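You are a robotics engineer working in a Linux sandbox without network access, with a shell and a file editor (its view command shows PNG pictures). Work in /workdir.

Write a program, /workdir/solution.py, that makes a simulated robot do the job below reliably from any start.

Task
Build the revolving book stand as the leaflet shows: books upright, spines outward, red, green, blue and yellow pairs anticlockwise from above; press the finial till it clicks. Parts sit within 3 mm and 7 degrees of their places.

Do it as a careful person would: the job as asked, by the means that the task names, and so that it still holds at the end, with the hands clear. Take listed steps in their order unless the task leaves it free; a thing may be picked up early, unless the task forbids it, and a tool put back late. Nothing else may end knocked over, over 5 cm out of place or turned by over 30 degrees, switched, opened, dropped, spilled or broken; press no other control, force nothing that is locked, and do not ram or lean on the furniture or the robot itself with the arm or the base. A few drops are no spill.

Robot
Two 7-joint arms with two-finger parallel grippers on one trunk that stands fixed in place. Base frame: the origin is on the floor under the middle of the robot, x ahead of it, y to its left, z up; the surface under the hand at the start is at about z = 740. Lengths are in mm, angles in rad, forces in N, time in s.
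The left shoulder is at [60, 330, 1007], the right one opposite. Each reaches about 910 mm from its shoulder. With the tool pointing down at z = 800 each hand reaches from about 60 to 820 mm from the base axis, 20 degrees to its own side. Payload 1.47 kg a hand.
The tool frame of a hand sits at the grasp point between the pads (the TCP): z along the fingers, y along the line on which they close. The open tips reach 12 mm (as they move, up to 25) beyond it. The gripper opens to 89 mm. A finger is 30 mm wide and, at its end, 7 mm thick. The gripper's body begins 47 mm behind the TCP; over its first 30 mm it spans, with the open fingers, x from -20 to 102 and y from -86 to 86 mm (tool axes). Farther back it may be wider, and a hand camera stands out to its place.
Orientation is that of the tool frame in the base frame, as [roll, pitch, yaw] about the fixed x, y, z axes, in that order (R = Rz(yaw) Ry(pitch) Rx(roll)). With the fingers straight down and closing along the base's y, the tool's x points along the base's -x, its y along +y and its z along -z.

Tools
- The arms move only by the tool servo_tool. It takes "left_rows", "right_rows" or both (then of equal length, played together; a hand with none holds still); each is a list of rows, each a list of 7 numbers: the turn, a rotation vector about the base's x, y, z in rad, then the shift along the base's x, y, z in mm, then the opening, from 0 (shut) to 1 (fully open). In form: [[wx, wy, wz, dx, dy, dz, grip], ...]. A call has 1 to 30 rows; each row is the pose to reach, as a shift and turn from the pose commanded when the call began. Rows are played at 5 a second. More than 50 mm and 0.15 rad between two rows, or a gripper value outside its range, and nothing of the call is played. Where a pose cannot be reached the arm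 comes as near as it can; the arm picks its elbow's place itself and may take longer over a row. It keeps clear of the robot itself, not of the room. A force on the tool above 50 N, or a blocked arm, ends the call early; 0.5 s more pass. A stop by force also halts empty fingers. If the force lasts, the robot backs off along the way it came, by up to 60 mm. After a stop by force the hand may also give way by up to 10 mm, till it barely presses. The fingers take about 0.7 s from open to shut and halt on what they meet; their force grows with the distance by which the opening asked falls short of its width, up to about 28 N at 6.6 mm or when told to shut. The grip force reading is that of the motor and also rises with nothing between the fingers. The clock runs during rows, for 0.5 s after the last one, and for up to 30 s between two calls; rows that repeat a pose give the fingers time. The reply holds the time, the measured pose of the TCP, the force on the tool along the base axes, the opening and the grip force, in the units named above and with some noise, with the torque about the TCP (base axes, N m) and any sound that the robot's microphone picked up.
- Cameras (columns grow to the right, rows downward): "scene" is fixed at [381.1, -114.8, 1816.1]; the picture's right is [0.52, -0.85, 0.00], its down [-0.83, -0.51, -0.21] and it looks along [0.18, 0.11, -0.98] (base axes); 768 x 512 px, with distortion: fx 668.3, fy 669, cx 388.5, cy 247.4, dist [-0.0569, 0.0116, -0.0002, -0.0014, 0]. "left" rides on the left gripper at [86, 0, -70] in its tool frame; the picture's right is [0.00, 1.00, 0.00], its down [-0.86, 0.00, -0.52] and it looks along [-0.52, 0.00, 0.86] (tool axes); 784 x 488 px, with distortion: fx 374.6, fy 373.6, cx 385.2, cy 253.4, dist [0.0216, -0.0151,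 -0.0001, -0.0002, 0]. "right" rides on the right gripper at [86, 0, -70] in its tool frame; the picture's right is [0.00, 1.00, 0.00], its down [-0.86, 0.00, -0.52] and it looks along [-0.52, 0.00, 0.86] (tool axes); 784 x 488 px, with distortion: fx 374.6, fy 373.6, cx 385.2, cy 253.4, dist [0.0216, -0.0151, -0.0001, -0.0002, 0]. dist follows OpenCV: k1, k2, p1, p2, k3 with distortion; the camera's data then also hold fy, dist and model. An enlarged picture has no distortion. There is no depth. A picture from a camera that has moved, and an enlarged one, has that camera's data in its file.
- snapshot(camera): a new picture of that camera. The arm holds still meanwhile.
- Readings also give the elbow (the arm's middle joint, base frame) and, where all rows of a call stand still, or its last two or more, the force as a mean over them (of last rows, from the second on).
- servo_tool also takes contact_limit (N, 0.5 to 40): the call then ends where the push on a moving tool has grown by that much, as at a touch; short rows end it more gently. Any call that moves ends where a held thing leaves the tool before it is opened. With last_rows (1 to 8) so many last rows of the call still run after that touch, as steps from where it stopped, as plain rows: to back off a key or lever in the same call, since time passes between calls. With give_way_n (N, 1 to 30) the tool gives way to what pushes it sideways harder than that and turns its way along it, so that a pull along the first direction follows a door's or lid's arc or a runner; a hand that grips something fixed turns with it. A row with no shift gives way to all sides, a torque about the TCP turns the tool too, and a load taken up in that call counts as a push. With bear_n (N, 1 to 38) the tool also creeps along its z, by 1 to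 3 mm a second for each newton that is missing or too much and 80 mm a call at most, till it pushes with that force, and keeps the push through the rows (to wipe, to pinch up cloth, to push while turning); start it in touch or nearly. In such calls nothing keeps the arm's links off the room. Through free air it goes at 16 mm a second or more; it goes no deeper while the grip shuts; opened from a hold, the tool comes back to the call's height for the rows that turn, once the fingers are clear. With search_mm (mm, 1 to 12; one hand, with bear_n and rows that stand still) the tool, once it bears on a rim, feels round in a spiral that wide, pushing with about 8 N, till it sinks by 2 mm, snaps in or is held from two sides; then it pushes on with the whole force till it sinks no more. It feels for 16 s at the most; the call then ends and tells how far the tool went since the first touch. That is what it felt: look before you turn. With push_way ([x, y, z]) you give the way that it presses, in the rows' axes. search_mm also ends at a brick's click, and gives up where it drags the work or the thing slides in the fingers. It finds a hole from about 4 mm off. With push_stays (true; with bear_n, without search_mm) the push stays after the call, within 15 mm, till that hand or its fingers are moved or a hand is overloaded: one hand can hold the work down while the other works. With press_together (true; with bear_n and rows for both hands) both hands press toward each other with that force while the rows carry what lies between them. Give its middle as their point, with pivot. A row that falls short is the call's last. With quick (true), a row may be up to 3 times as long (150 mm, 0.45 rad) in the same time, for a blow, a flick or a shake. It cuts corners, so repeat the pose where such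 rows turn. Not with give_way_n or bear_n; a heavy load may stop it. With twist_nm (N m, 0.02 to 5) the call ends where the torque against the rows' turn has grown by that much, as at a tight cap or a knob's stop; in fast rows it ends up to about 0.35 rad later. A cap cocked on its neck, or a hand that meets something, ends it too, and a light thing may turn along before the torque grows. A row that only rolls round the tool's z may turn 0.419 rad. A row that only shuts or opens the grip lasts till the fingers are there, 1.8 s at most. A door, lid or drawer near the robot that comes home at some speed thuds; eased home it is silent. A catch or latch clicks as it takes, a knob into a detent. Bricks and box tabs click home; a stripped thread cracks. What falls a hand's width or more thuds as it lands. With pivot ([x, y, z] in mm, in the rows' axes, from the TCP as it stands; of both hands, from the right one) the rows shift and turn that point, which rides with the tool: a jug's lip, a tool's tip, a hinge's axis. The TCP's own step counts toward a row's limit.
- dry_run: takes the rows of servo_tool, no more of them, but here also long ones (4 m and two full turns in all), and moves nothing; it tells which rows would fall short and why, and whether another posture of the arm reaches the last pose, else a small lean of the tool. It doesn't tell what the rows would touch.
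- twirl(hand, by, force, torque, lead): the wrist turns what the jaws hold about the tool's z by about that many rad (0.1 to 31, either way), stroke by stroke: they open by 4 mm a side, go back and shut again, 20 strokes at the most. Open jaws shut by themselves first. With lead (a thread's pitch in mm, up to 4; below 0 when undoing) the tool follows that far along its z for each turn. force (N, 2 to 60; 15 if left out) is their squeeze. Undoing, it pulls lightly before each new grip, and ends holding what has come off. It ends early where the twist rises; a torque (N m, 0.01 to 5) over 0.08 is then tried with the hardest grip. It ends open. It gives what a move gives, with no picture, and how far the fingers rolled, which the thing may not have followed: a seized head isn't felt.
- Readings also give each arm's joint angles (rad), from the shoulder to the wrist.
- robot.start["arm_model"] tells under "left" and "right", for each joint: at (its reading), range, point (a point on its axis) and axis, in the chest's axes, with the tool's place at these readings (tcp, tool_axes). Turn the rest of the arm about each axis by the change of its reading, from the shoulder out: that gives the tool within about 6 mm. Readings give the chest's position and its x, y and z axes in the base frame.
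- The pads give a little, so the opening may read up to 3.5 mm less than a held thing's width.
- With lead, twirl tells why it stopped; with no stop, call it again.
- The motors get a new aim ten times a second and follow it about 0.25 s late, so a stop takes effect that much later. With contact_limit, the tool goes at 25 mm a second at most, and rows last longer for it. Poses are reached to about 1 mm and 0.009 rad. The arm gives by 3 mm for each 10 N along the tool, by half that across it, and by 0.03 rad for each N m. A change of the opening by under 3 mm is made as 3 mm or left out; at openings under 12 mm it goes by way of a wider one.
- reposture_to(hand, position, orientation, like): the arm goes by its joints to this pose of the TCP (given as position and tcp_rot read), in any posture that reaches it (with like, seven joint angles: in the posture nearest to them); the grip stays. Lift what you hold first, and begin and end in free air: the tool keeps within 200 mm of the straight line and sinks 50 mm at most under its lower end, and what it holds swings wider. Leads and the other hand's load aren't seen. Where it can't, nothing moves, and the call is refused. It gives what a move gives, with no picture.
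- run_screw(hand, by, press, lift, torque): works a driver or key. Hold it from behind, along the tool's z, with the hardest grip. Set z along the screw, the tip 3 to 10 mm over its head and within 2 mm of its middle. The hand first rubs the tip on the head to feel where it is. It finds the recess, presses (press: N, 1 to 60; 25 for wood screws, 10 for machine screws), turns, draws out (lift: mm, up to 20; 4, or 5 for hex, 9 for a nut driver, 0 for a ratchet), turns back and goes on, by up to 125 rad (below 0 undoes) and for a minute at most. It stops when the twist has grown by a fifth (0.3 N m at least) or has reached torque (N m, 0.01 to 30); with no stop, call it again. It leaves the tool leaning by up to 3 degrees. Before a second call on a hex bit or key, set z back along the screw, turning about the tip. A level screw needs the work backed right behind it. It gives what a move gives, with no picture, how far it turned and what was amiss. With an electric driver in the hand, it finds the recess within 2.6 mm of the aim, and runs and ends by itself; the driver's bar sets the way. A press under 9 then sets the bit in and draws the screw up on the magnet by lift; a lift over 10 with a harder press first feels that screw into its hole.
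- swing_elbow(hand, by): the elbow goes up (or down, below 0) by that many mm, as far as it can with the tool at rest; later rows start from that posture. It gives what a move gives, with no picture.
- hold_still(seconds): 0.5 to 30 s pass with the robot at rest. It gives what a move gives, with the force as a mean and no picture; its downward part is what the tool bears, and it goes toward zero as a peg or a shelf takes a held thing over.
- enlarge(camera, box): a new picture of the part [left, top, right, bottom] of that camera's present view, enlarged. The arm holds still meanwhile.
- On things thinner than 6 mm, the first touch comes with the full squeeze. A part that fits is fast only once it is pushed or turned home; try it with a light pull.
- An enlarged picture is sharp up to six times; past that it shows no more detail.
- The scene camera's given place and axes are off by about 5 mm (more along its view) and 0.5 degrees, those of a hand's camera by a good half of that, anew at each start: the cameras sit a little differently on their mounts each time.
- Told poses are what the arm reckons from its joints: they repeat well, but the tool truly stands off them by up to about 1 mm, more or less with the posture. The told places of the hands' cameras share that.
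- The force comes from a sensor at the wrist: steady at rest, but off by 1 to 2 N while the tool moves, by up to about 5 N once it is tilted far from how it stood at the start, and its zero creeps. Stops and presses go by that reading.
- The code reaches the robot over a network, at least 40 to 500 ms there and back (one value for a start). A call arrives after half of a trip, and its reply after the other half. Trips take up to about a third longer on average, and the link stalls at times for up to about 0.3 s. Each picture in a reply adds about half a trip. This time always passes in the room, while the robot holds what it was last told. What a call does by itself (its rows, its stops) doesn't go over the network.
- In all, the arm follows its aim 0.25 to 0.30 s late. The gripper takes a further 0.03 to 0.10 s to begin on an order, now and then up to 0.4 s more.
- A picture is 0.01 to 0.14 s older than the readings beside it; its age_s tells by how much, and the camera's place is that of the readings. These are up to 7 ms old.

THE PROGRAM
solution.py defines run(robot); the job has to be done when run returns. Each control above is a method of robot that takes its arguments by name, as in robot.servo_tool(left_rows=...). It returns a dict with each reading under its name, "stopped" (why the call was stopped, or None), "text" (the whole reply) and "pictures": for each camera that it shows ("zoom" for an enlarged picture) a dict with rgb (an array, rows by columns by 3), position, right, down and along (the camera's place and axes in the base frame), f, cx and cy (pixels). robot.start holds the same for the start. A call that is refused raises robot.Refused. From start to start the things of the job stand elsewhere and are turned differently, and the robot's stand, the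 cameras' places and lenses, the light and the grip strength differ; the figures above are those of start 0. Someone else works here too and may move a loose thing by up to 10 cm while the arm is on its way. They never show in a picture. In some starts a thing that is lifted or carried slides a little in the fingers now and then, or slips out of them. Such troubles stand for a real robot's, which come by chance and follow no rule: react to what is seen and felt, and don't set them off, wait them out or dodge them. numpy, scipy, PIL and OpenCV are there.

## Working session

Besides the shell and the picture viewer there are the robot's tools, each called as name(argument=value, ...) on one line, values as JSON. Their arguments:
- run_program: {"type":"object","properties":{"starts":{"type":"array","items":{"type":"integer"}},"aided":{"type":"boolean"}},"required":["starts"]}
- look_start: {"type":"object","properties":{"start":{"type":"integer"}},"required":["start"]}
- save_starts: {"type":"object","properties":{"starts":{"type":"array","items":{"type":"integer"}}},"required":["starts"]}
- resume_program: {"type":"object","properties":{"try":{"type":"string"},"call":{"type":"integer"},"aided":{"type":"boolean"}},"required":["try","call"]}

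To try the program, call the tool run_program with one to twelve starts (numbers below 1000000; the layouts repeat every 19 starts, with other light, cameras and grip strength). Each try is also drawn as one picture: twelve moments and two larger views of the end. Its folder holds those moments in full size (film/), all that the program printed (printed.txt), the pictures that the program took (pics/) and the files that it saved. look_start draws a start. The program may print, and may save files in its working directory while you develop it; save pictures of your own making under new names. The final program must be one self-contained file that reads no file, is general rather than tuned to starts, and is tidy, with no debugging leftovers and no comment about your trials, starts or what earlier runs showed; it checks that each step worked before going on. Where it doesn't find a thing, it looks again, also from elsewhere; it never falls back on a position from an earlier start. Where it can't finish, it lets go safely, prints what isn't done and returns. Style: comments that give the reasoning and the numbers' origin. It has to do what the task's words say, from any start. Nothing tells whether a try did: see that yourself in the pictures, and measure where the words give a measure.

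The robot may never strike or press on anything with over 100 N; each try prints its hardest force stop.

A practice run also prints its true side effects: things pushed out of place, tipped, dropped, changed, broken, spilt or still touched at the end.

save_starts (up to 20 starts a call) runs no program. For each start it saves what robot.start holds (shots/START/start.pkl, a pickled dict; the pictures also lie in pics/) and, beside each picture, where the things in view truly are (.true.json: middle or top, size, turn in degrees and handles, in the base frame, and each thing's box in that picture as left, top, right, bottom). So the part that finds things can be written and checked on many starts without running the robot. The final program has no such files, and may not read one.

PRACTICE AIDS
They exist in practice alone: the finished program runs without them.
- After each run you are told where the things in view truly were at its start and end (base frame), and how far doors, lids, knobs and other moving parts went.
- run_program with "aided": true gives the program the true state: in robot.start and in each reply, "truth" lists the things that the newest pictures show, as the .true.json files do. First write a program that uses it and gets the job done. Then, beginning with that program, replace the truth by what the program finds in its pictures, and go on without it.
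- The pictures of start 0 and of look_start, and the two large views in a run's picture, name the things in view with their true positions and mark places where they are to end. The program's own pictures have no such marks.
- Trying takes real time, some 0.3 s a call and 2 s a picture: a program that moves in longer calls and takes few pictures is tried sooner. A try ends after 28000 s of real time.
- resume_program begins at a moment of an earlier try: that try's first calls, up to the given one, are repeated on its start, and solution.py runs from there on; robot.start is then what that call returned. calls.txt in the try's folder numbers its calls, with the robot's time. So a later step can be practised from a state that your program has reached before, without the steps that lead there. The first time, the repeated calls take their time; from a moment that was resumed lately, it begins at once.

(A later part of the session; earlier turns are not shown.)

```bash
cd /workdir && cat src/16_find.py
```

```text
# ---------------------------------------------------------------------------------------------
# Finding things anywhere on the table. Colour masks are laid out as plans at the height of a
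# part's top; only what truly lies at that height coincides in pictures from several places.
# ---------------------------------------------------------------------------------------------

# Points, from a book's middle, on the three sides that show its pages.
PAGES = np.vstack([grid((-18, 0, 17), (-6, 6), (-35, 35)), grid((-25,), (-6, 6), (-28, 0, 28))])


class Plan:
    """A grid over all of the table that the arms reach; rows run along x."""

    CELL, LOW, SHAPE = 1.5, np.array([190.0, -760.0]), (506, 880)

    def __init__(self, views, screens=(), area=1):
        self.views, self.area = views, area
        self.clear = [view.clear_of(screens) for view in views]

    @classmethod
    def place(cls, cells):
        return cls.LOW + cls.CELL * np.asarray(cells)

    @classmethod
    def warp(cls, view, z):
        """The map from cells at a height to a view's pixels."""
        return view.K @ view.camera.R.T @ np.c_[[0, cls.CELL, 0], [cls.CELL, 0, 0], at_height(cls.LOW, z) - view.camera.p]

    def stack(self, colour, heights):
        """For each view: where the colour shows at all these heights, and where that is in sight."""
        least = np.array([np.min([cv2.warpPerspective(np.dstack([view.mask(colour), clear]), self.warp(view, z),
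                                                      self.SHAPE[::-1], flags=cv2.INTER_LINEAR | cv2.WARP_INVERSE_MAP)
                                  for z in heights], axis=0) for view, clear in zip(self.views, self.clear)])
        return least[..., 0] * least[..., 1], least[..., 1]

    def layer(self, colour, *heights):
        """The share of the views that show the colour; what only one view covers counts less."""
        shown, seen = self.stack(colour, heights)
        return shown.sum(0) / np.maximum(seen.sum(0), 1.7)

    def match(self, terms, radius, yaws=(0.0,)):
        """The best score and yaw in each cell. A term is a layer and a function of x and y in the
        part's frame that tells where the layer should be set and where it should not."""
        half = int(radius / self.CELL)
        x, y = np.mgrid[-half:half + 1, -half:half + 1] * self.CELL
        best, best_yaw = np.full(self.SHAPE, -9.0, np.float32), np.zeros(self.SHAPE)
        for yaw in yaws:
            score, (c, s) = 0, (np.cos(yaw), np.sin(yaw))
            for layer, pattern in terms:
                inside, outside = pattern(c * x + s * y, c * y - s * x)
                kernel = (inside / inside.sum() - outside / outside.sum()) / len(terms)
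                score = score + cv2.filter2D(layer, -1, kernel.astype(np.float32), borderType=cv2.BORDER_CONSTANT)
            best_yaw[score > best] = yaw
            best = np.maximum(best, score)
        return best, best_yaw

    def peaks(self, matches, least, apart, most):
        """The best scores with their poses; `matches` holds a match for each height of rest."""
        levels = list(matches)
        scores = np.array([matches[z][0] for z in levels]) * self.area
        rows, columns = np.indices(self.SHAPE)
        found = []
        while len(found) < most and scores.max() > least:
            level, i, j = np.unravel_index(scores.argmax(), scores.shape)
            place, yaw = at_height(self.place((i, j)), levels[level]), matches[levels[level]][1][i, j]
            found.append((float(scores.max()), upright(place, yaw)))
            scores[:, np.hypot(rows - i, columns - j) < apart / self.CELL] = -9
        return found


def disc(radius, gap, rim):
    return lambda x, y: (np.hypot(x, y) < radius, abs(np.hypot(x, y) - radius - gap - rim / 2) < rim / 2)


def oblong(half_x, half_y, gap, rim):
    def pattern(x, y):
        out = np.maximum(abs(x) - half_x, abs(y) - half_y)
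        return out < 0, (out > gap) & (out < gap + rim)
    return pattern


def corner_holes(x, y):
    return disc(4, 2, 3)(abs(x) - HOLE_AT, abs(y) - HOLE_AT)


def slots(x, y):
    four = [oblong(25, 2.5, 2, 4)(a - SLOT_AT[0], b - SLOT_AT[1]) for a, b in ((x, y), (y, -x), (-x, -y), (-y, x))]
    return np.any(four, axis=0)


def find_foot(plan):
    return plan.peaks({TABLE: plan.match([(plan.layer("wood", TABLE + 10), disc(68, 4, 9))], 84)}, 0.45, 80, 2)


def find_deck(plan, thickness, levels, marks):
    matches = {}
    for z in levels:
        dark = plan.layer("dark", z + thickness)
        terms = [(plan.layer("wood", z + thickness), oblong(74, 74, 3, 6))] + [(dark, mark) for mark in marks]
        matches[z] = plan.match(terms, 118, np.radians(np.arange(-45, 45, 2.5)))
    return plan.peaks(matches, 0.3, 100, 3)


def find_lower_deck(plan):
    return find_deck(plan, PLATE, [TRAY - 3, DECK_SEAT], [corner_holes, slots])


def find_top_deck(plan):
    return find_deck(plan, TOP_PLATE, [TRAY - 3, POST_TIPS], [corner_holes])


def find_ring(plan):
    return plan.peaks({z: plan.match([(plan.layer("brass", z + RING_HEIGHT), disc(17, 3, 4))], 26)
                       for z in (TABLE, TRAY, TABLE + FOOT_HEIGHT)}, 0.35, 25, 4)


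def find_finial(plan):
    return plan.peaks({z: plan.match([(plan.layer("brass", z + 11), disc(11, 9, 5))], 27)
                       for z in (TABLE, TRAY)}, 0.25, 25, 8)


def find_partitions(plan):
    layer = plan.layer("pale", *(TRAY + np.array([15, 40, 65, 87])))
    return plan.peaks({TRAY: plan.match([(layer, oblong(25, 2.3, 3, 6))], 38, np.radians(np.arange(0, 180, 4)))},
                      0.35, 30, 6)


def find_posts(plan):
    layer = plan.layer("wood", *(TRAY + np.array([16, 35, 55, 75, 90])))
    return plan.peaks({TRAY + 2: plan.match([(layer, disc(5, 5, 6))], 18)}, 0.4, 25, 6)


def find_lying_posts(plan):
    """One that has rolled between the books shows only piecemeal, which a plan puts together.
    A tray's rim looks much the same there, so the score is kept low and the outline has to decide."""
    lying = Pose(7 * UP, turn([0, PI / 2, 0])) @ Pose(-POST.middle)
    matches = {z: plan.match([(plan.layer("walnut", z + 7), oblong(46, 5, 4, 6))], 58, np.radians(np.arange(0, 180, 5)))
               for z in (TABLE, TRAY)}
    return [(0.22 + 0.5 * score, pose @ lying) for score, pose in plan.peaks(matches, 0.2, 30, 12)]


def find_books(plan):
    return plan.peaks({z: plan.match([(plan.layer("white", z + 69), oblong(22, 9.5, 1.5, 4))], 34,
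                                     np.radians(np.arange(0, 180, 5))) for z in (TABLE, TRAY)}, 0.4, 24, 12)


def votes_map(view, colour, known, rivals, area):
    """1 where a picture shows a colour that no known thing accounts for, -1 where it does not, and
    0 where that tells nothing, as a known thing or one of the `rivals` colours may be in front."""
    on_table = cv2.warpPerspective(area, Plan.warp(view, TABLE), view.size)
    alike = {colour, "any", {"walnut": "pale"}.get(colour)}    # pale wood in shade passes for walnut
    unclaimed = view.clear_of([thing for thing in known if alike & set(thing.colours)])
    absent = 1 - np.max([view.mask(name) for name in {colour, *rivals}], axis=0)
    votes = view.mask(colour) * unclaimed * on_table - absent * view.clear_of(known)
    return np.pad(cv2.GaussianBlur(votes, (0, 0), 2)[1:-1, 1:-1], 1)


def patches(thing):
    """A thing's colours, each with points about its middle that show it, the ways these face, and
    how much it says to see that colour. Pages in shade are as grey as the tray."""
    shape = thing.shape
    if shape is not BOOK:
        points = 0.9 * (shape.cloud[Fit.DICE.permutation(len(shape.cloud))[:50]] - shape.middle)
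        return [(shape.colour, points, 0 * points, 1)]
    bound = np.vstack([grid((-21, -7, 7, 21), (-12, 12), (-31, -10, 10, 31)), grid((25,), (-8, 8), (-31, 0, 31))])
    return [(colour, points, np.trunc(points / (25, 12, 35)), worth)
            for colour, points, worth in ((thing.cover, bound, 1), ("grey", PAGES, 0.4))]


def halo_of(shape):
    """Points about a shape's middle that lie 12 mm outside it."""
    return grid(*[(-1, 0, 1)] * 3)[::2] * (shape.size / 2 + 12)


def find_fallen(thing, views, known, rivals, area):
    """Poses of a thing that may lie anyhow: it has to fill, and stay inside, its colour's patch in
    every view. Random poses are tried where the patches meet, and the best are bred on."""
    parts, dice = patches(thing), Fit.DICE
    maps = [[worth * votes_map(view, colour, known, rivals, area) for colour, _, _, worth in parts]
            for view in views]
    halo = halo_of(thing.shape)

    def votes(view, layer, points):
        u, v = np.clip(view.project(points.reshape(-1, 3)) + 0.5, 0, np.subtract(view.size, 1)).astype(int).T
        return layer[v, u].reshape(points.shape[:-1])

    def rate(middles, turns):
        total = count = spill = 0
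        for view, layers in zip(views, maps):
            eyes = np.einsum("ni,nij->nj", view.camera.p - middles, turns)
            for layer, (_, points, normals, _) in zip(layers, parts):
                facing = eyes @ normals.T >= 40 * abs(normals).sum(1)
                total += (votes(view, layer, middles[:, None] + points @ turns.transpose(0, 2, 1)) * facing).sum(1)
                count += facing.sum(1)
            spill += np.maximum(votes(view, layers[0], middles[:, None] + halo @ turns.transpose(0, 2, 1)), 0).mean(1)
        sunk = np.maximum(TABLE - middles[:, 2] - (turns[:, 2] @ parts[0][1].T).min(1), 0)
        return total / count - 0.5 * spill / len(views) - 0.02 * sunk

    cells = Plan.place(4 * np.argwhere(area[::4, ::4]))
    space = np.vstack([np.c_[cells, np.full(len(cells), TABLE + z)] for z in (4, 12, 22, 34, 47, 65, 90, 125)])
    cast = np.array([[votes(view, layer, space) for layer in layers] for view, layers in zip(views, maps)], float)
    promise = np.maximum(cast.max(1).sum(0) - 0.7, 0) ** 3 * (cast[:, 0].max(0) > 0.5)
    if not promise.any():
        return []
    count = 6000
    squarely = Rotation.create_group("O").as_matrix()[dice.integers(24, size=count)]
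    turns = turn(dice.normal(size=(count, 3)) * dice.random((count, 1)) ** 2) @ turn(
        UP * dice.uniform(0, 2 * PI, (count, 1))) @ squarely
    middles = dice.choice(space, count, p=promise / promise.sum())
    scores, found = rate(middles, turns), []
    for _ in range(30):
        middle, R = middles[scores.argmax()], turns[scores.argmax()]
        # Later picks are steered toward other places.
        scores[scores.argmax()] = -9
        scores -= 0.02 * (np.linalg.norm(middles - middle, axis=1) < 40)
        for size in (1, 1, 0.7, 0.5, 0.35, 0.25, 0.15, 0.1):
            steps = np.vstack([np.zeros(6), dice.normal(size=(100, 6))]) * size
            brood = middle + 7 * steps[:, :3], turn(0.25 * steps[:, 3:]) @ R
            rated = rate(*brood)
            middle, R = (trials[rated.argmax()] for trials in brood)
        found.append((rated.max(), Pose(middle - R @ thing.shape.middle, R)))
    kept = []
    for score, pose in sorted(found, key=lambda pair: -pair[0]):
        middle = pose(thing.shape.middle)
        if score > 0.1 and sum(norm(other(thing.shape.middle) - middle) < 100 for _, other in kept) < 10:
            # Colour leaves the lean open by some 20 degrees, and most things end flat on a face.
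            flat = nudged(pose, np.r_[0, 0, 0, thing.at(pose).slant], thing.shape.middle)
            kept += [(0.4 + 0.5 * score, pose), (0.4 + 0.5 * score, flat)]
    return kept[:24]


def shown_on(thing, name, points, views, screens):
    """The mean of a mask over those of a thing's own points that are in sight; NaN if few are."""
    shown = np.concatenate([view.shows(name, thing.pose(points), [thing, *screens]) for view in views])
    return shown.mean() if len(shown) > 5 else np.nan


def cover_of(book, views, screens):
    """A cover's face takes on the tint of its neighbours, so its edges count as much."""
    faces = grid(np.linspace(-20, 20, 9), (-11.7, 11.7), (20, 35, 45, 55, 62))
    edges = np.vstack([grid(np.linspace(-20, 20, 9), (-11.2, 11.2), (0, 70)),
                       grid((-25.1,), (-11.2, 11.2), np.linspace(5, 65, 9))])
    share, cover = max((np.nansum([shown_on(book, name, points, views, screens) for points in (faces, edges)])
                        + 0.35 * (name == book.cover), name) for name in PAIRS)
    return cover if share > 0.3 else None


def cloth_evidence(book, views, screens):
    """The blue cloth has a book's colour and edges enough, but that colour also shows all round it
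    and where the pages would be. On a book it shows at under a fifth and a half of those points."""
    return sum(np.fmax(shown_on(book, book.cover, points + BOOK.middle, views, screens) - usual, 0)
               for points, usual in ((halo_of(BOOK), 0.2), (PAGES * (1, 0.2, 1), 0.5)))


def spine_evidence(book, views, screens):
    """Above zero if the +x end is the spine: that end is bound in the covers' colour, while the
    other shows the pages. Both are sampled equally far from the pages' middle at x = -1.1.
    A book that lies flat shows its ends too slantwise to tell."""
    end = np.vstack([grid((23.6, 24.4, 25.2), np.linspace(-6, 6, 7), (69.7 if book.pose.R[2, 2] > 0 else 0.3,)),
                     grid((26.3,), np.linspace(-6, 6, 5), (5, 31, 39, 65))])
    spine, fore = (shown_on(book, book.cover, end * (side, 1, 1) - (1.1, 0, 0), views, screens) for side in (1, -1))
    return (np.nan_to_num(spine, nan=0.4) - np.nan_to_num(fore, nan=0.4)) * (1 - abs(book.pose.R[2, 1]))


def label_is_low(book, views, screens):
    """The label is 0.8 to 1.3 lighter than the spine, on the scale of the "paper" map."""
    low, middle, high = (shown_on(book, "paper", grid((25.2,), np.linspace(-6, 6, 5), z + np.linspace(-4, 4, 4)),
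                                  views, screens) for z in (18, 35, 52))
    return low > middle + 0.35 and low > high + 0.35


def lying_finial(middle, yaw):
    """The finial on its side; `middle` is on the surface."""
    return upright(middle, yaw) @ Pose([-14, 0, 12.4], turn([0, PI / 2 + FINIAL_DROOP, 0]))


def leaflet_foot(x, y):
    out = np.maximum(-x, abs(y) - 211)
    return (out < 0) & (x < 50), (out > 3) & (out < 20) & (x < 50)


class Table:
    """What stays put: the top's extent, and the leaflet's board and the two trays, each of which
    leaves an oblong gap of its own size in the felt."""

    def __init__(self, views):
        plan = Plan(views)
        felt = plan.stack("felt", [TABLE])[0].max(0)
        self.felt = np.uint8(cv2.medianBlur(felt, 5) > 0.5)
        wide = cv2.erode(np.uint8(plan.layer("felt", TABLE) > 0.5), np.ones((15, 15), np.uint8))
        hull = cv2.convexHull(cv2.findNonZero(cv2.dilate(wide, np.ones((21, 21), np.uint8))))
        self.area = cv2.fillConvexPoly(np.zeros(Plan.SHAPE, np.float32), hull, 1)
        self.fixtures, gaps, rated = [], self.area * (1 - felt), []
        for shape in (LEAFLET, *TRAYS):
            pattern, lean = (leaflet_foot, LEAFLET_LEAN) if shape is LEAFLET else (oblong(*shape.size[:2] / 2, 3, 16), 0)
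            match = plan.match([(gaps, pattern)], 242, np.radians(np.arange(-21, 22, 1.5)))
            rated += [(score, Thing(shape, pose @ Pose(R=turn([0, lean, 0]))))
                      for score, pose in plan.peaks({TABLE: match}, 0.65, 200, 3)]
        # Each also fits the others' gaps fairly well, so the best fit has the first claim.
        for _, thing in sorted(rated, key=lambda pair: -pair[0]):
            if all(other.shape is not thing.shape and norm((other.middle - thing.middle)[:2]) > 200
                   for other in self.fixtures):
                self.fixtures.append(thing)
        self.boards = [fixture for fixture in self.fixtures if fixture.shape is LEAFLET]
        self.racked = [Thing(shape, fixture.pose @ seat) for fixture in self.fixtures
                       for shape, seat in RACKED.get(fixture.shape, [])]

    def in_tray(self, place):
        return any((abs(fixture.pose.inverse()(place)) < fixture.shape.size / 2 - 10)[:2].all()
                   for fixture in self.fixtures if fixture.shape in TRAYS)

    def spots(self, foot=None):
        """Places 6 mm apart, and how far each is from anything but bare felt. Wherever the foot has
        stood there is felt under it."""
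        places = Plan.place(np.dstack(np.indices(Plan.SHAPE)))
        if foot:
            self.felt |= np.linalg.norm(places - foot.pose.p[:2], axis=2) < 75
        bare = cv2.distanceTransform(np.pad(self.felt[1:-1, 1:-1], 1), cv2.DIST_L2, 5)[::4, ::4].ravel() * Plan.CELL
        return np.c_[places[::4, ::4].reshape(-1, 2), np.full(len(bare), TABLE)], bare
```

```bash
cd /workdir && cat src/30_bench.py
```

```text
# ---------------------------------------------------------------------------------------------
# The workbench: what stands where, and taking things up.
# ---------------------------------------------------------------------------------------------

# Where the TCP goes (x, y, heading) for the pictures that cover each arm's half of the table.
LOOKOUTS = {"left": [(330, 290, -0.4), (400, 20, 0.3), (580, 130, 0.0), (520, 330, -1.5)],
            "right": [(330, -480, 0.4), (330, -200, -0.3), (600, -250, 0.0), (530, -520, 1.5)]}
FINDERS = {FOOT: find_foot, LOWER_DECK: find_lower_deck, TOP_DECK: find_top_deck, PARTITION: find_partitions,
           RING: find_ring, FINIAL: find_finial, BOOK: find_books, POST: find_posts}
PARTS_OF = {"left": list(FINDERS)[:6], "right": list(FINDERS)[6:]}
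KIT = ([(shape, None) for shape in [FOOT, RING, LOWER_DECK, TOP_DECK, FINIAL] + [PARTITION, POST] * 4]
       + [(BOOK, cover) for cover in PAIRS * 2])
# The support of a fit from which a thing counts as seen, and the least that will do with other signs.
SEEN, FAINT = 0.45, 0.27
# Places on the lower deck, whose four sides are alike. The books' places come from fitting the
# leaflet's drawings: spines flush with the partition's end.
SIDES = [upright([0, 0, 0], side * PI / 2) for side in range(4)]
PARTITION_SEATS = [side @ upright([*SLOT_AT, PLATE - SLOT_DEPTH]) for side in SIDES]
POST_SEATS = [side @ upright([HOLE_AT, HOLE_AT, PLATE - PIN_DEPTH]) for side in SIDES]
BOOK_SEATS = [[side @ upright([44.8, y, PLATE]) for y in (7.7, 39.6)] for side in SIDES]


def times_seen(thing, views):
    return sum(view.sees(thing.cloud).mean() for view in views)


def spot_lower_deck(views, table):
    """Until a camera's mount is known its views disagree by up to 10 mm, so each is asked alone."""
    spread = np.array([4, 4, 3, 0.01, 0.01, 0.04])
    fits = [best_fit(LOWER_DECK, pose, [view], spread) for _, pose in find_lower_deck(Plan(views, table.boards, table.area))
            for view in views if times_seen(Thing(LOWER_DECK, pose), [view]) > 0.7]
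    if not fits:
        raise Trouble("no lower deck is in sight")
    return Thing(LOWER_DECK, max(fits, key=lambda fit: fit.support).pose)


class Bench:
    def __init__(self, robot):
        self.robot, self.left, self.right = robot, Hand(robot, "left"), Hand(robot, "right")
        self.loose, self.built = [], []
        self.overviews = {"left": [], "right": []}
        self.table = None
        self.deck = None                    # the uppermost deck that is on the spindle
        self.working = self.trying = None   # the arm at work, and the pose it is going for
        # Within one step: where a lost part may well be, poses that failed, places that proved empty.
        self.hints, self.tried, self.doubted = [], [], []

    @property
    def spindle(self):
        hubs = [self.deck] if self.deck else self.loose_ones(FOOT)
        return at_height(hubs[0].pose.p, TABLE) if hubs else np.zeros(3)

    def loose_ones(self, shape, cover=None):
        return [thing for thing in self.loose if thing.shape is shape and cover in (None, thing.cover)]

    def built_at(self, shape, seat):
        return [thing for thing in self.built if thing.shape is shape and norm(thing.seat.p - seat.p) < 12]

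    def others(self, *things):
        return [other for other in self.loose + self.built if other not in things]

    def obstacles(self, *ignored):
        return np.vstack([thing.cloud for thing in self.others(*ignored) + self.table.fixtures])

    def missing(self):
        return list((Counter(KIT) - Counter((thing.shape, thing.cover) for thing in self.others())).elements())

    def lacks(self, hand):
        return any(shape in PARTS_OF[hand.side] for shape, _ in self.missing())

    def use(self, hand):
        """Only one arm works at a time; the other waits at its own side of the table."""
        if self.working not in (None, hand):
            self.park(self.working)
        self.working = hand

    def park(self, hand):
        hand.travel(tool_pose([300, 570 * hand.sign, 1060], 0.0))

    # ----- Looking -----

    def fit(self, thing, views, shift, rise, lean, yaw, guess=None):
        """Fits a thing whose place, height, lean and yaw are known to about these amounts."""
        guess = thing.at(guess or thing.pose)
        spread = np.sqrt(np.square([[shift, shift, rise], [lean, lean, yaw]]) @ guess.pose.R ** 2).ravel()
        spread[5] *= not isinstance(thing.shape, Turned)
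        near = [other for other in self.others(thing, self.working.thing) if norm(other.middle - guess.middle) < 170]
        return best_fit(thing.shape, guess.pose, views, spread, thing.shape.middle, near)

    def recognise(self, thing, views, doubt=3.0, fallen=False):
        """Fits a thing that is known to within `doubt` mm and returns the support."""
        guesses, lean, yaw = [thing.pose], 0.015 if thing.shape in (POST, PARTITION) else 0.004, 0.015 * doubt
        if fallen or norm(thing.slant) > 0.03:
            lean = yaw = 0.1 if fallen else yaw
        if thing.shape is FINIAL and not fallen:
            # It is too small to tell from afar which way round it lies.
            floor = at_height(thing.middle, thing.bottom)
            guesses, yaw = guesses + [upright(floor)] + [lying_finial(floor, k * PI / 3) for k in range(6)], 0.35
        fit = max((self.fit(thing, views, doubt, 3, lean, yaw, guess) for guess in guesses), key=lambda f: f.support)
        if fit.support > FAINT:
            thing.pose = fit.pose
            thing.simplify()
        return fit.support

    def rest(self, thing, eye):
        """Pictures tell lean and distance least well, so a thing that is nearly level at nearly the
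        height of a known surface is put there, along the line of sight. A post that does not lie
        leans in its rack, or in the mouth of its hole."""
        leans, level = thing.shape is POST and thing.pose.R[2, 2] > 0.7, norm(thing.slant) < 0.035
        if level and not leans:
            thing.turn_by(thing.slant)
        floors = [TABLE] * (not self.table.in_tray(thing.middle)) + [TRAY + 2 * leans, DECK_SEAT + PLATE - 3.5 * leans]
        above, way = min(thing.bottom - floors, key=abs), thing.middle - eye
        if abs(above) < (8 if level else 4):
            thing.pose = thing.pose.shifted(-above * way / way[2])

    def read_book(self, book, views):
        """Tells a book's cover, turns its pose the right way round and up, and returns the support.
        Glare can wash a cover out, so what is known of the book holds unless the views gainsay it."""
        screens, lean, ways = self.others(book), 0.004 if norm(book.slant) < 0.03 else 0.03, []
        trust = 0.08 if book.cover else 0
        book.cover = cover_of(book, views, screens)
        if not book.cover:
            return 0.0
        for way, bonus in ((book.at(book.pose), trust), (book.at(book.pose @ BOOK_REVERSED), 0)):
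            if label_is_low(way, views, screens):
                way.turn_by([PI, 0, 0])
            fit = self.fit(book, views, 1.5, 2, lean, 0.03, way.pose)
            ways.append((fit.support + 0.3 * spine_evidence(book.at(fit.pose), views, screens) + bonus, fit))
        fit = max(ways, key=lambda pair: pair[0])[1]
        book.pose = fit.pose
        return fit.support

    def take_stock(self, views, shapes, fallen=False):
        """Looks for the missing things of these shapes: places that fit by colour, then by outline."""
        for shape in shapes:
            wanted = [cover for kind, cover in self.missing() if kind is shape]
            if not wanted:
                continue
            plan = Plan(views, self.others() + self.table.boards, self.table.area)
            trials = [(score, pose, False) for score, pose in FINDERS[shape](plan)]
            trials += [(0.55, hint.pose, False) for hint in self.hints + self.table.racked if hint.shape is shape]
            for cover in set(wanted) if fallen else []:
                known, rivals = self.others() + self.table.fixtures, {other for _, other in self.missing()} - {cover, None}
                poses = find_fallen(Thing(shape, Pose(), cover), views, known, rivals, self.table.area)
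                poses += find_lying_posts(Plan(views, known, self.table.area)) if shape is POST else []
                trials += [(score, pose, True) for score, pose in poses]
            rated = []
            for score, pose, anyhow in trials:
                thing = Thing(shape, pose)
                if not self.taken(thing):
                    support = self.recognise(thing, views, 3, anyhow)
                    if shape is BOOK and anyhow and support > FAINT:
                        support = self.read_book(thing, views)
                        support -= cloth_evidence(thing, views, self.others()) if thing.cover == "blue" else 0
                    # One view alone is easily fooled, as by a tray's rim seen end on.
                    score += support - 0.3 * max(1.8 - times_seen(thing, views), 0)
                    score -= 0.15 * sum(norm(place - thing.middle) < 10 for place in self.doubted)
                    if support > FAINT and score > 1.0:
                        rated.append((score, thing))
            found = []
            for _, thing in sorted(rated, key=lambda pair: -pair[0]):
                if len(found) < len(wanted) and not self.taken(thing) and self.possible(thing):
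                    found.append(thing)
                    self.loose.append(thing)
            for book in found if shape is BOOK else []:
                self.read_book(book, views)
                if not book.cover or sum(thing.cover == book.cover for thing in self.others()) > 2:
                    self.loose.remove(book)

    def taken(self, thing):
        """Whether a supposed thing is only a known one over again, or a drawing on the leaflet."""
        return (any(distances(thing.middle[None], board.cloud)[0] < 8 for board in self.table.boards)
                or any(norm(thing.middle - other.middle) < 20 and FOOT not in (other.shape, thing.shape)
                       for other in self.others()))

    def possible(self, thing):
        """Whether a thing can truly be there: not sunk into the table or into another part."""
        cloud = thing.cloud
        return (thing.bottom > TABLE - 7 and (thing.stands or thing.shape not in BROAD)
                and sum((gaps_to(cloud, other.pose, other.shape.boxes) == 0).mean() for other in self.others(thing)) < 0.15)

    def restock(self, views, things, shapes, fallen):
        """Checks that these things are still where they were, and looks for those that are not."""
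        for thing in things:
            if self.recognise(thing, views) < SEEN:
                self.loose.remove(thing)
        self.take_stock(views, shapes, fallen)

    def survey(self, hand, attempt=0):
        """Looks over an arm's half of the table, on later attempts from other places."""
        self.use(hand)
        aside = turn_z(2.4 * attempt)[:, 1] * 50 * (attempt > 1)
        views = []
        for x, y, heading in LOOKOUTS[hand.side]:
            lookout = tool_pose(aside + [x, y, 1070], heading, CAMERA_TILT)
            if not views and not self.overviews[hand.side]:
                hand.straighten(lookout)
            hand.travel(lookout, opening=0)
            views.append(hand.look())
        hand.balance = np.median([view.felt_balance() for view in views], axis=0)
        self.overviews[hand.side] = views
        self.review(hand, attempt > 0)

    def review(self, hand, fallen=False):
        """Lists what an arm's overviews show: its own parts, or after a mishap any that are missing."""
        self.table = Table(self.overviews["left"] + self.overviews["right"])
        own = PARTS_OF[hand.side]
        self.restock(self.overviews[hand.side], [thing for thing in self.loose if thing.shape in own],
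                     FINDERS if fallen else own, fallen)

    def look_round(self, hand, place, attempt=0):
        """Looks at a place from four sides, and finds out afresh what lies there."""
        views, points = [], self.obstacles()
        headings = np.array([-2.3, -0.77, 0.77, 2.3]) + 0.45 * np.sin(2.4 * attempt)
        for heading in hand.bearing(place) + headings * (1 if hand.wrist() < 0 else -1):
            # The place shows between the open fingers, which hide only the far corners.
            tool = tool_pose(at_height(place, 960) + 40 * turn_z(heading)[:, 0], heading)
            with suppress(OutOfReach):
                self.view_from(hand, points, tool, FULL_OPENING)
            views.append(hand.look())
        if self.deck and norm((self.spindle - place)[:2]) < 220:
            if self.see_stand(views) and self.deck.shape is LOWER_DECK:
                self.see_posts(views)
        self.restock(views, [thing for thing in self.loose if norm((thing.middle - place)[:2]) < 140], FINDERS, True)

    def see_stand(self, views):
        """Measures the deck, which turns freely on its ring, with all that is on it; True if seen."""
        def likeness(pose):
            parts = [thing.at(pose @ thing.seat) for thing in self.built if thing.seat]
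            return sum(np.r_[0, view.shows(part.colours[-1], part.cloud[part.cloud[:, 2] > TOP_SEAT - 35])].mean()
                       + Fit(part.shape, part.pose, [view], np.zeros(6)).support for part in parts for view in views)

        fit = self.fit(self.deck, views, 0.8, 0.5, 0.004, 0.04)
        pose = fit.pose
        if fit.support < 0.6:
            fit = max((self.fit(self.deck, views, 3, 0.5, 0.004, 0.08, self.deck.pose @ upright([0, 0, 0], yaw))
                       for yaw in np.arange(-0.7, 0.71, 0.14)), key=lambda fit: fit.support)
            # The deck looks the same after a quarter turn, but what stands on it does not.
            pose = max((fit.pose @ upright([0, 0, 0], k * PI / 2) for k in range(4)),
                       key=lambda pose: likeness(pose) - 0.3 * pose.angle_to(self.deck.pose))
        if fit.support < SEEN:
            return False
        self.deck.pose = pose
        for thing in self.built:
            if thing.seat:
                thing.pose = pose @ thing.seat
        return True

    def see_posts(self, views):
        """A falling part can make a post jump in its hole and keel over. One with under half the usual
        support of 0.7 counts as missing, and a missing one may lean any way out of an empty hole."""
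        for seat in POST_SEATS:
            for post in self.built_at(POST, seat):
                if times_seen(post, views) > 1.5 and self.fit(post, views, 0.5, 0.5, 0.015, 0.015).support < 0.35:
                    self.built.remove(post)
            if (POST, None) in self.missing() and not self.built_at(POST, seat):
                self.hints.append(Thing(POST, self.deck.pose @ seat))
                for yaw, lean in itertools.product(np.arange(18) * PI / 9, (0.3, 0.6, 0.9)):
                    guess = self.deck.pose @ seat @ Pose(4 * UP, turn_z(yaw) @ turn([0, lean, 0]))
                    fit = best_fit(POST, guess, views, np.array([1.5, 1.5, 1.5, 0.1, 0.1, 0]), 2 * UP, self.others())
                    if fit.support > SEEN and norm(fit.step[:3]) < 5:
                        self.hints.append(Thing(POST, fit.pose))

    def view_from(self, hand, points, tool, opening):
        """Travels to a pose for a picture, drawing back from the leaflet if need be."""
        tool = hand.lifted(hand.within_reach(tool))
        while clearance(points, tool, opening) < 20:
            tool = tool.shifted([-10, 0, 5])
        hand.travel(tool, opening=opening)

    def calibrate_on(self, hand, deck):
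        """Looks at the lower deck from four sides and from one step back."""
        self.use(hand)
        bearing, height = hand.bearing(deck.pose.p), max(deck.pose.p[2] + 190, CROSSING + 25)
        fits = []
        for heading, back in ((-2.2, 0), (-0.7, 0), (0, 100), (0.8, 0), (2.3, 0)):
            place = at_height(deck.pose.p, height + back / 4) - back * turn_z(bearing)[:, 0]
            hand.travel(tool_pose(place, bearing + heading), opening=48)
            fits.append(self.fit(deck, [hand.look()], 5, 4, 0.01, 0.04))
            if fits[-1].support < 0.65:
                raise Trouble("the lower deck is not where it was seen")
            deck.pose = fits[-1].pose
        deck.pose, misfit = calibrate(hand, fits, DECK_SEAT if self.deck else TRAY)
        if misfit > 1.0:
            hand.mount = Pose()
            raise Trouble("the views of the lower deck disagree")

    # ----- Taking things up and putting them down -----

    def failures(self, tool, within):
        return sum(norm(tool.p - other.p) < within and tool.angle_to(other) < 0.4 for other in self.tried)

    def rate_grasps(self, hand, grasps, points, least_room=1.5):
        """Those grasps that have room and have not failed twice, the best first, with their worth."""
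        rated = []
        for grasp in grasps:
            room, tries = hand.room(points, grasp.shifted(UP * grasp.by_touch), grasp.opening), self.failures(grasp, 12)
            if room > least_room and tries < 2:
                rated.append((min(room, 12) + 4 * min(room, 2.5) - grasp.cost - 6 * tries - hand.strain(grasp)
                              - 1.2 * abs(hand.wrist(grasp) - hand.wrist()), grasp))
        return sorted(rated, key=lambda pair: -pair[0])

    def choose(self, hand, thing, grasps):
        """Settles on a grasp; True if it is one of `grasps`, not just one to move the thing by.
        One that the arm is said to fall short of is tried only when there is no other."""
        points, choices = self.obstacles(thing), []
        for kind, least_room in ((grasps, 1.5), (any_grasps, 0.5), (partial(askew_grasps, spindle=self.spindle), 0.5)):
            rated = self.rate_grasps(hand, kind(thing), points, least_room)
            rated = list(itertools.islice((pair for pair in rated if pair[1].find_way(points)), 20))
            if rated:
                self.trying = hand.best_of(rated, 20)
                if hand.reaches(self.trying):
                    return kind is grasps
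                choices.append((self.trying, kind is grasps))
        self.trying, wanted = choices[0] if choices else (None, False)
        return wanted

    def lost(self, thing):
        self.loose.remove(thing)
        self.doubted.append(thing.middle)
        return Trouble(f"the {thing.shape.name} is not where it was seen")

    def sight(self, hand, thing, grasps):
        """Looks closely from beside and then from just above the grasp. Where the two lines of sight
        cross is the thing's height. The closer look comes last, as things may be moved meanwhile."""
        points, eyes, lines = self.obstacles(thing), [], []
        for first in (True, False):
            self.choose(hand, thing, grasps)
            outward = np.arctan2(*(thing.middle - self.spindle)[1::-1]) + len(self.tried)
            grasp = self.trying or Grasp(tool_pose(thing.middle, outward), 30, 40)
            tool = tool_pose(at_height(grasp([0, 0, 20]), thing.top + 45), heading_of(grasp))
            if first:
                self.view_from(hand, points, hand.beside(tool, 45).shifted(35 * UP), grasp.opening)
            else:
                while clearance(points, tool, grasp.opening) < 15:
                    tool = tool.shifted(5 * UP)
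                hand.travel(tool, opening=grasp.opening)
            view, cover = hand.look(np.vstack([thing.cloud + 6 * first, thing.cloud - 6 * first])), thing.cover
            support = self.recognise(thing, [view], 3 if first else 1.5)
            if first and cover and support > FAINT:
                support = self.read_book(thing, [view])
            if support < SEEN or thing.cover != cover:
                raise self.lost(thing)
            eyes.append(view.camera.p)
            lines.append(thing.middle - view.camera.p)
        share = np.linalg.lstsq(np.c_[lines[0], -lines[1]], eyes[1] - eyes[0], rcond=None)[0][1]
        thing.pose = thing.pose.shifted((share - 1) * lines[1])
        self.rest(thing, eyes[1])
        if not self.possible(thing):
            raise self.lost(thing)
        if hand.room(points, grasp, grasp.opening) < 5:
            view = hand.look()
            for other in self.others(thing, *self.built):
                if norm(other.middle - thing.middle) < 80 and self.recognise(other, [view], 1.5) > SEEN:
                    self.rest(other, view.camera.p)

    def pick(self, hand, thing):
        """Takes a thing by the chosen grasp and lifts it clear of its rack or neighbours."""
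        grasp, way = self.trying, self.trying.way
        ready = grasp.shifted(way / way[2] * (hand.aim.p[2] - 12 - grasp.p[2]))
        if hand.aim.angle_to(ready) > 0.2:
            ready = grasp.shifted(way / way[2] * (thing.top + 10 - lowest(grasp, finger_boxes(grasp.opening))))
            hand.travel(hand.lifted(ready), opening=grasp.opening)
            blocked = hand.feel(ready, 25, 5)
        else:
            blocked = hand.go(ready, opening=grasp.opening)
        idle = hand.force, hand.twist
        if blocked or (hand.feel(grasp, 25, 5) and (hand.pose.p - grasp.p) @ way > 2.5):
            raise Trouble(f"the fingers met something on their way to the {thing}")
        hand.set_opening(0)
        if not grasp.width - 3.5 < hand.opening < (grasp.opening if grasp.askew else grasp.width + 3.5):
            hand.set_opening(grasp.opening)
            raise Trouble(f"the fingers missed the {thing}")
        # The pads square the thing to the line on which they close, and centre it.
        closing = hand.pose.R[:, 1]
        thing.turn_by(np.cross(grasp.R[:, 1], closing) @ thing.pose.R)
        if thing.shape in SAME_UPSIDE_DOWN and thing.pose.R[:, 2] @ grasp.R[:, 2] > 0:
            thing.turn_by([0, PI, 0])
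        hand.thing, hand.grasp, self.trying = thing, grasp, None
        hand.hold(thing.pose.shifted(closing * ((hand.pose.p - thing.middle) @ closing)))
        thing.home = thing.pose
        self.hints.append(thing.at(thing.home))
        self.trace_load(hand)
        hand.draw_out(way, *idle)

    def take(self, user, thing, grasps=work_grasps):
        """Takes a thing by one of `grasps`, after moving it or standing it up if none has room."""
        for _ in range(5):
            hand = self.fetcher(user, thing)
            self.use(hand)
            self.sight(hand, thing, grasps)
            ready = self.choose(hand, thing, grasps)
            if not self.trying:
                self.make_room(hand, thing)
                continue
            self.pick(hand, thing)
            if ready and hand is user:
                return
            self.set_aside(hand)
            if thing.shape is BOOK and thing.home.R[2, 2] < 0.85:
                # Its label may have been out of sight while it lay.
                hand.travel(thing.pose @ tool_pose([90, 0, 200], 0.0) if thing.stands else hand.aim)
                self.read_book(thing, [hand.look(thing.cloud)])
        raise Trouble(f"the {thing} cannot be got ready")

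    def make_room(self, hand, thing):
        """Puts aside a loose part that hems a thing in: one that frees it, or else the nearest.
        A post stays in its rack, as it cannot stand elsewhere."""
        def can_take(part, *without):
            return bool(self.rate_grasps(hand, any_grasps(part), self.obstacles(part, *without)))
        near = [other for other in self.others(thing, *self.built) if norm(other.middle - thing.middle) < 130
                and not (other.shape in (FOOT, POST) and other.stands) and can_take(other)]
        if not near:
            self.tried = []
            raise Trouble(f"there is no room for the fingers round the {thing}")
        self.take(hand, max(near, key=lambda other: (can_take(thing, other), -norm(other.middle - thing.middle))),
                  any_grasps)
        self.set_aside(hand)

    def fetcher(self, user, thing):
        """The other arm brings over what lies at the end of this one's reach, if only it can."""
        nearer = self.left if thing.middle[1] > 0 else self.right
        if nearer is not user and norm((thing.middle - SHOULDER[user.side])[:2]) > 600:
            points = self.obstacles(thing)
            for grasps, hand in itertools.product((any_grasps(thing), askew_grasps(thing, self.spindle)), (user, nearer)):
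                if any(grasp.find_way(points) for _, grasp in self.rate_grasps(hand, grasps, points)):
                    return hand
        return user

    def fit_load(self, hand, shape, view, shift, swing, guess=None):
        """Fits the load, which may have shifted along and swung about the tool's axes by so much."""
        spread = (np.array([shift, swing]) @ abs(hand.held.R)).ravel()
        return best_fit(shape, guess or hand.thing.pose, [view], spread, hand.held.inverse()(PADS))

    def trace_load(self, hand):
        """Notes where the load's crosswise edges show before it is lifted, to tell a slide by."""
        shape, view = hand.thing.shape, hand.look(hand.thing.cloud)
        fit = self.fit_load(hand, shape, view, [0.4, 0.5, 0.4], [0.005] * 3)
        if fit.support > SEEN:
            hand.hold(fit.pose)
        seen = Edges(shape, hand.thing.pose, view)
        for edges in (seen.traced(), np.c_[seen.points, seen.directions]):
            hand.trace = Shape(shape.name, None, [edges[abs(edges[:, 3:] @ hand.held.R[1]) > 0.6]], [], shape.boxes)
            if len(hand.trace.edges) > 12:
                break

    def see_load(self, hand):
        """Measures how the load sits now. Edges abound, so a slide is believed only if it explains
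        three further samples, and any other shift, as from a knock, only if it explains eight."""
        view, slides, rated = hand.look(hand.thing.cloud), np.arange(1.2, 18, 0.3), []
        evidence = np.array([Edges(hand.trace, hand.slid(by), view).evidence() for by in slides])
        evidence *= evidence == ndimage.maximum_filter1d(evidence, 7)
        for doubt, by, play in [(0, 0, 0.2), (8, 0, 2.5),
                                *[(3 + 0.1 * by, by, 0.2 + 0.06 * by) for by in slides[evidence.argsort()[-3:]]]]:
            fit = self.fit_load(hand, hand.trace, view, [play, 0, play], [0, play / 70, 0], hand.slid(by))
            rated.append((fit.edges[0].evidence() - doubt - 0.3 * fit.stretch, fit.pose))
        hand.hold(max(rated, key=lambda pair: pair[0])[1])
        fit = self.fit_load(hand, hand.thing.shape, view, [0, 0.4, 0], [0.005, 0, 0.005])
        if fit.support < FAINT:
            raise Trouble(f"the {hand.thing} does not sit in the fingers as it should")
        hand.hold(fit.pose)

    def put(self, hand, z, limit):
        """Lowers the load till it rests; True if that is at the height `z`. One that seems to stop
        short may only have slid down in the fingers."""
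        hand.lower(z, limit)
        if hand.thing.pose.p[2] > z + 2.5:
            self.see_load(hand)
        return hand.thing.pose.p[2] < z + 3

    def set_down(self, hand, goal):
        hand.travel(hand.lifted(hand.holding_at(goal)))
        if not hand.feel(hand.holding_at(goal.shifted(UP * 24)), 25, 6):
            hand.settle(goal.shifted(UP * 22))
            hand.lower(goal.p[2], 3)
        hand.release()
        hand.go(hand.aim.shifted(UP * 30), speed=60)
        hand.rise()

    def spots(self, foot=None):
        """Places on the table, and how much bare felt there is round each."""
        places, bare = self.table.spots(foot)
        return places, np.minimum(bare, distances(places, self.obstacles(foot, self.working.thing)))

    def set_aside(self, hand):
        """Puts the load on a roomy spot, away from the stand to be, turned so that the arm that
        builds it in can take it."""
        thing, (places, bare) = hand.thing, self.spots()
        user = self.left if thing.shape in PARTS_OF["left"] else self.right
        points = np.vstack([self.obstacles(thing)] + [TOP_DECK.cloud + at_height(self.spindle, z)
                                                      for z in np.linspace(DECK_SEAT, TOP_SEAT, 3)])
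        lack = (3 * np.maximum(thing.shape.size.max() / 2 + 20 - bare, 0)
                + np.maximum(200 - distances(places, self.spindle[None]), 0)
                + np.maximum(90 - distances(places, points[points[:, 2] > DECK_SEAT + 8]), 0)
                + np.maximum(abs(distances(places, SHOULDER[user.side][None]) - 470) - 160, 0)
                + np.maximum(distances(places, SHOULDER[hand.side][None]) - 680, 0)
                + 0.02 * distances(places, thing.middle[None]))
        rated = []
        for _ in range(6):
            place, least = places[lack.argmin()], lack.min()
            lack[distances(places, place[None]) < 60] = 999
            for heading in np.arange(12) * PI / 6:
                tool = tool_pose(place, heading, hand.grasp.set_tilt)
                there = thing.at(tool @ hand.held)
                tool = tool.shifted(place - at_height(there.middle, there.bottom))
                there = thing.at(tool @ hand.held)
                there.simplify()
                room = hand.room(points, tool, hand.grasp.opening)
                later = self.rate_grasps(user, work_grasps(there), points)
                rated.append((room + 20 * min(room, 4) - hand.strain(tool) - 0.5 * least - 20 * self.failures(tool, 60)
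                              + (later[0][0] if later else -15), tool))
        self.trying = hand.best_of(rated, 25)
        self.set_down(hand, self.trying @ hand.held)
        thing.simplify()
        self.rest(thing, thing.middle + UP)
```

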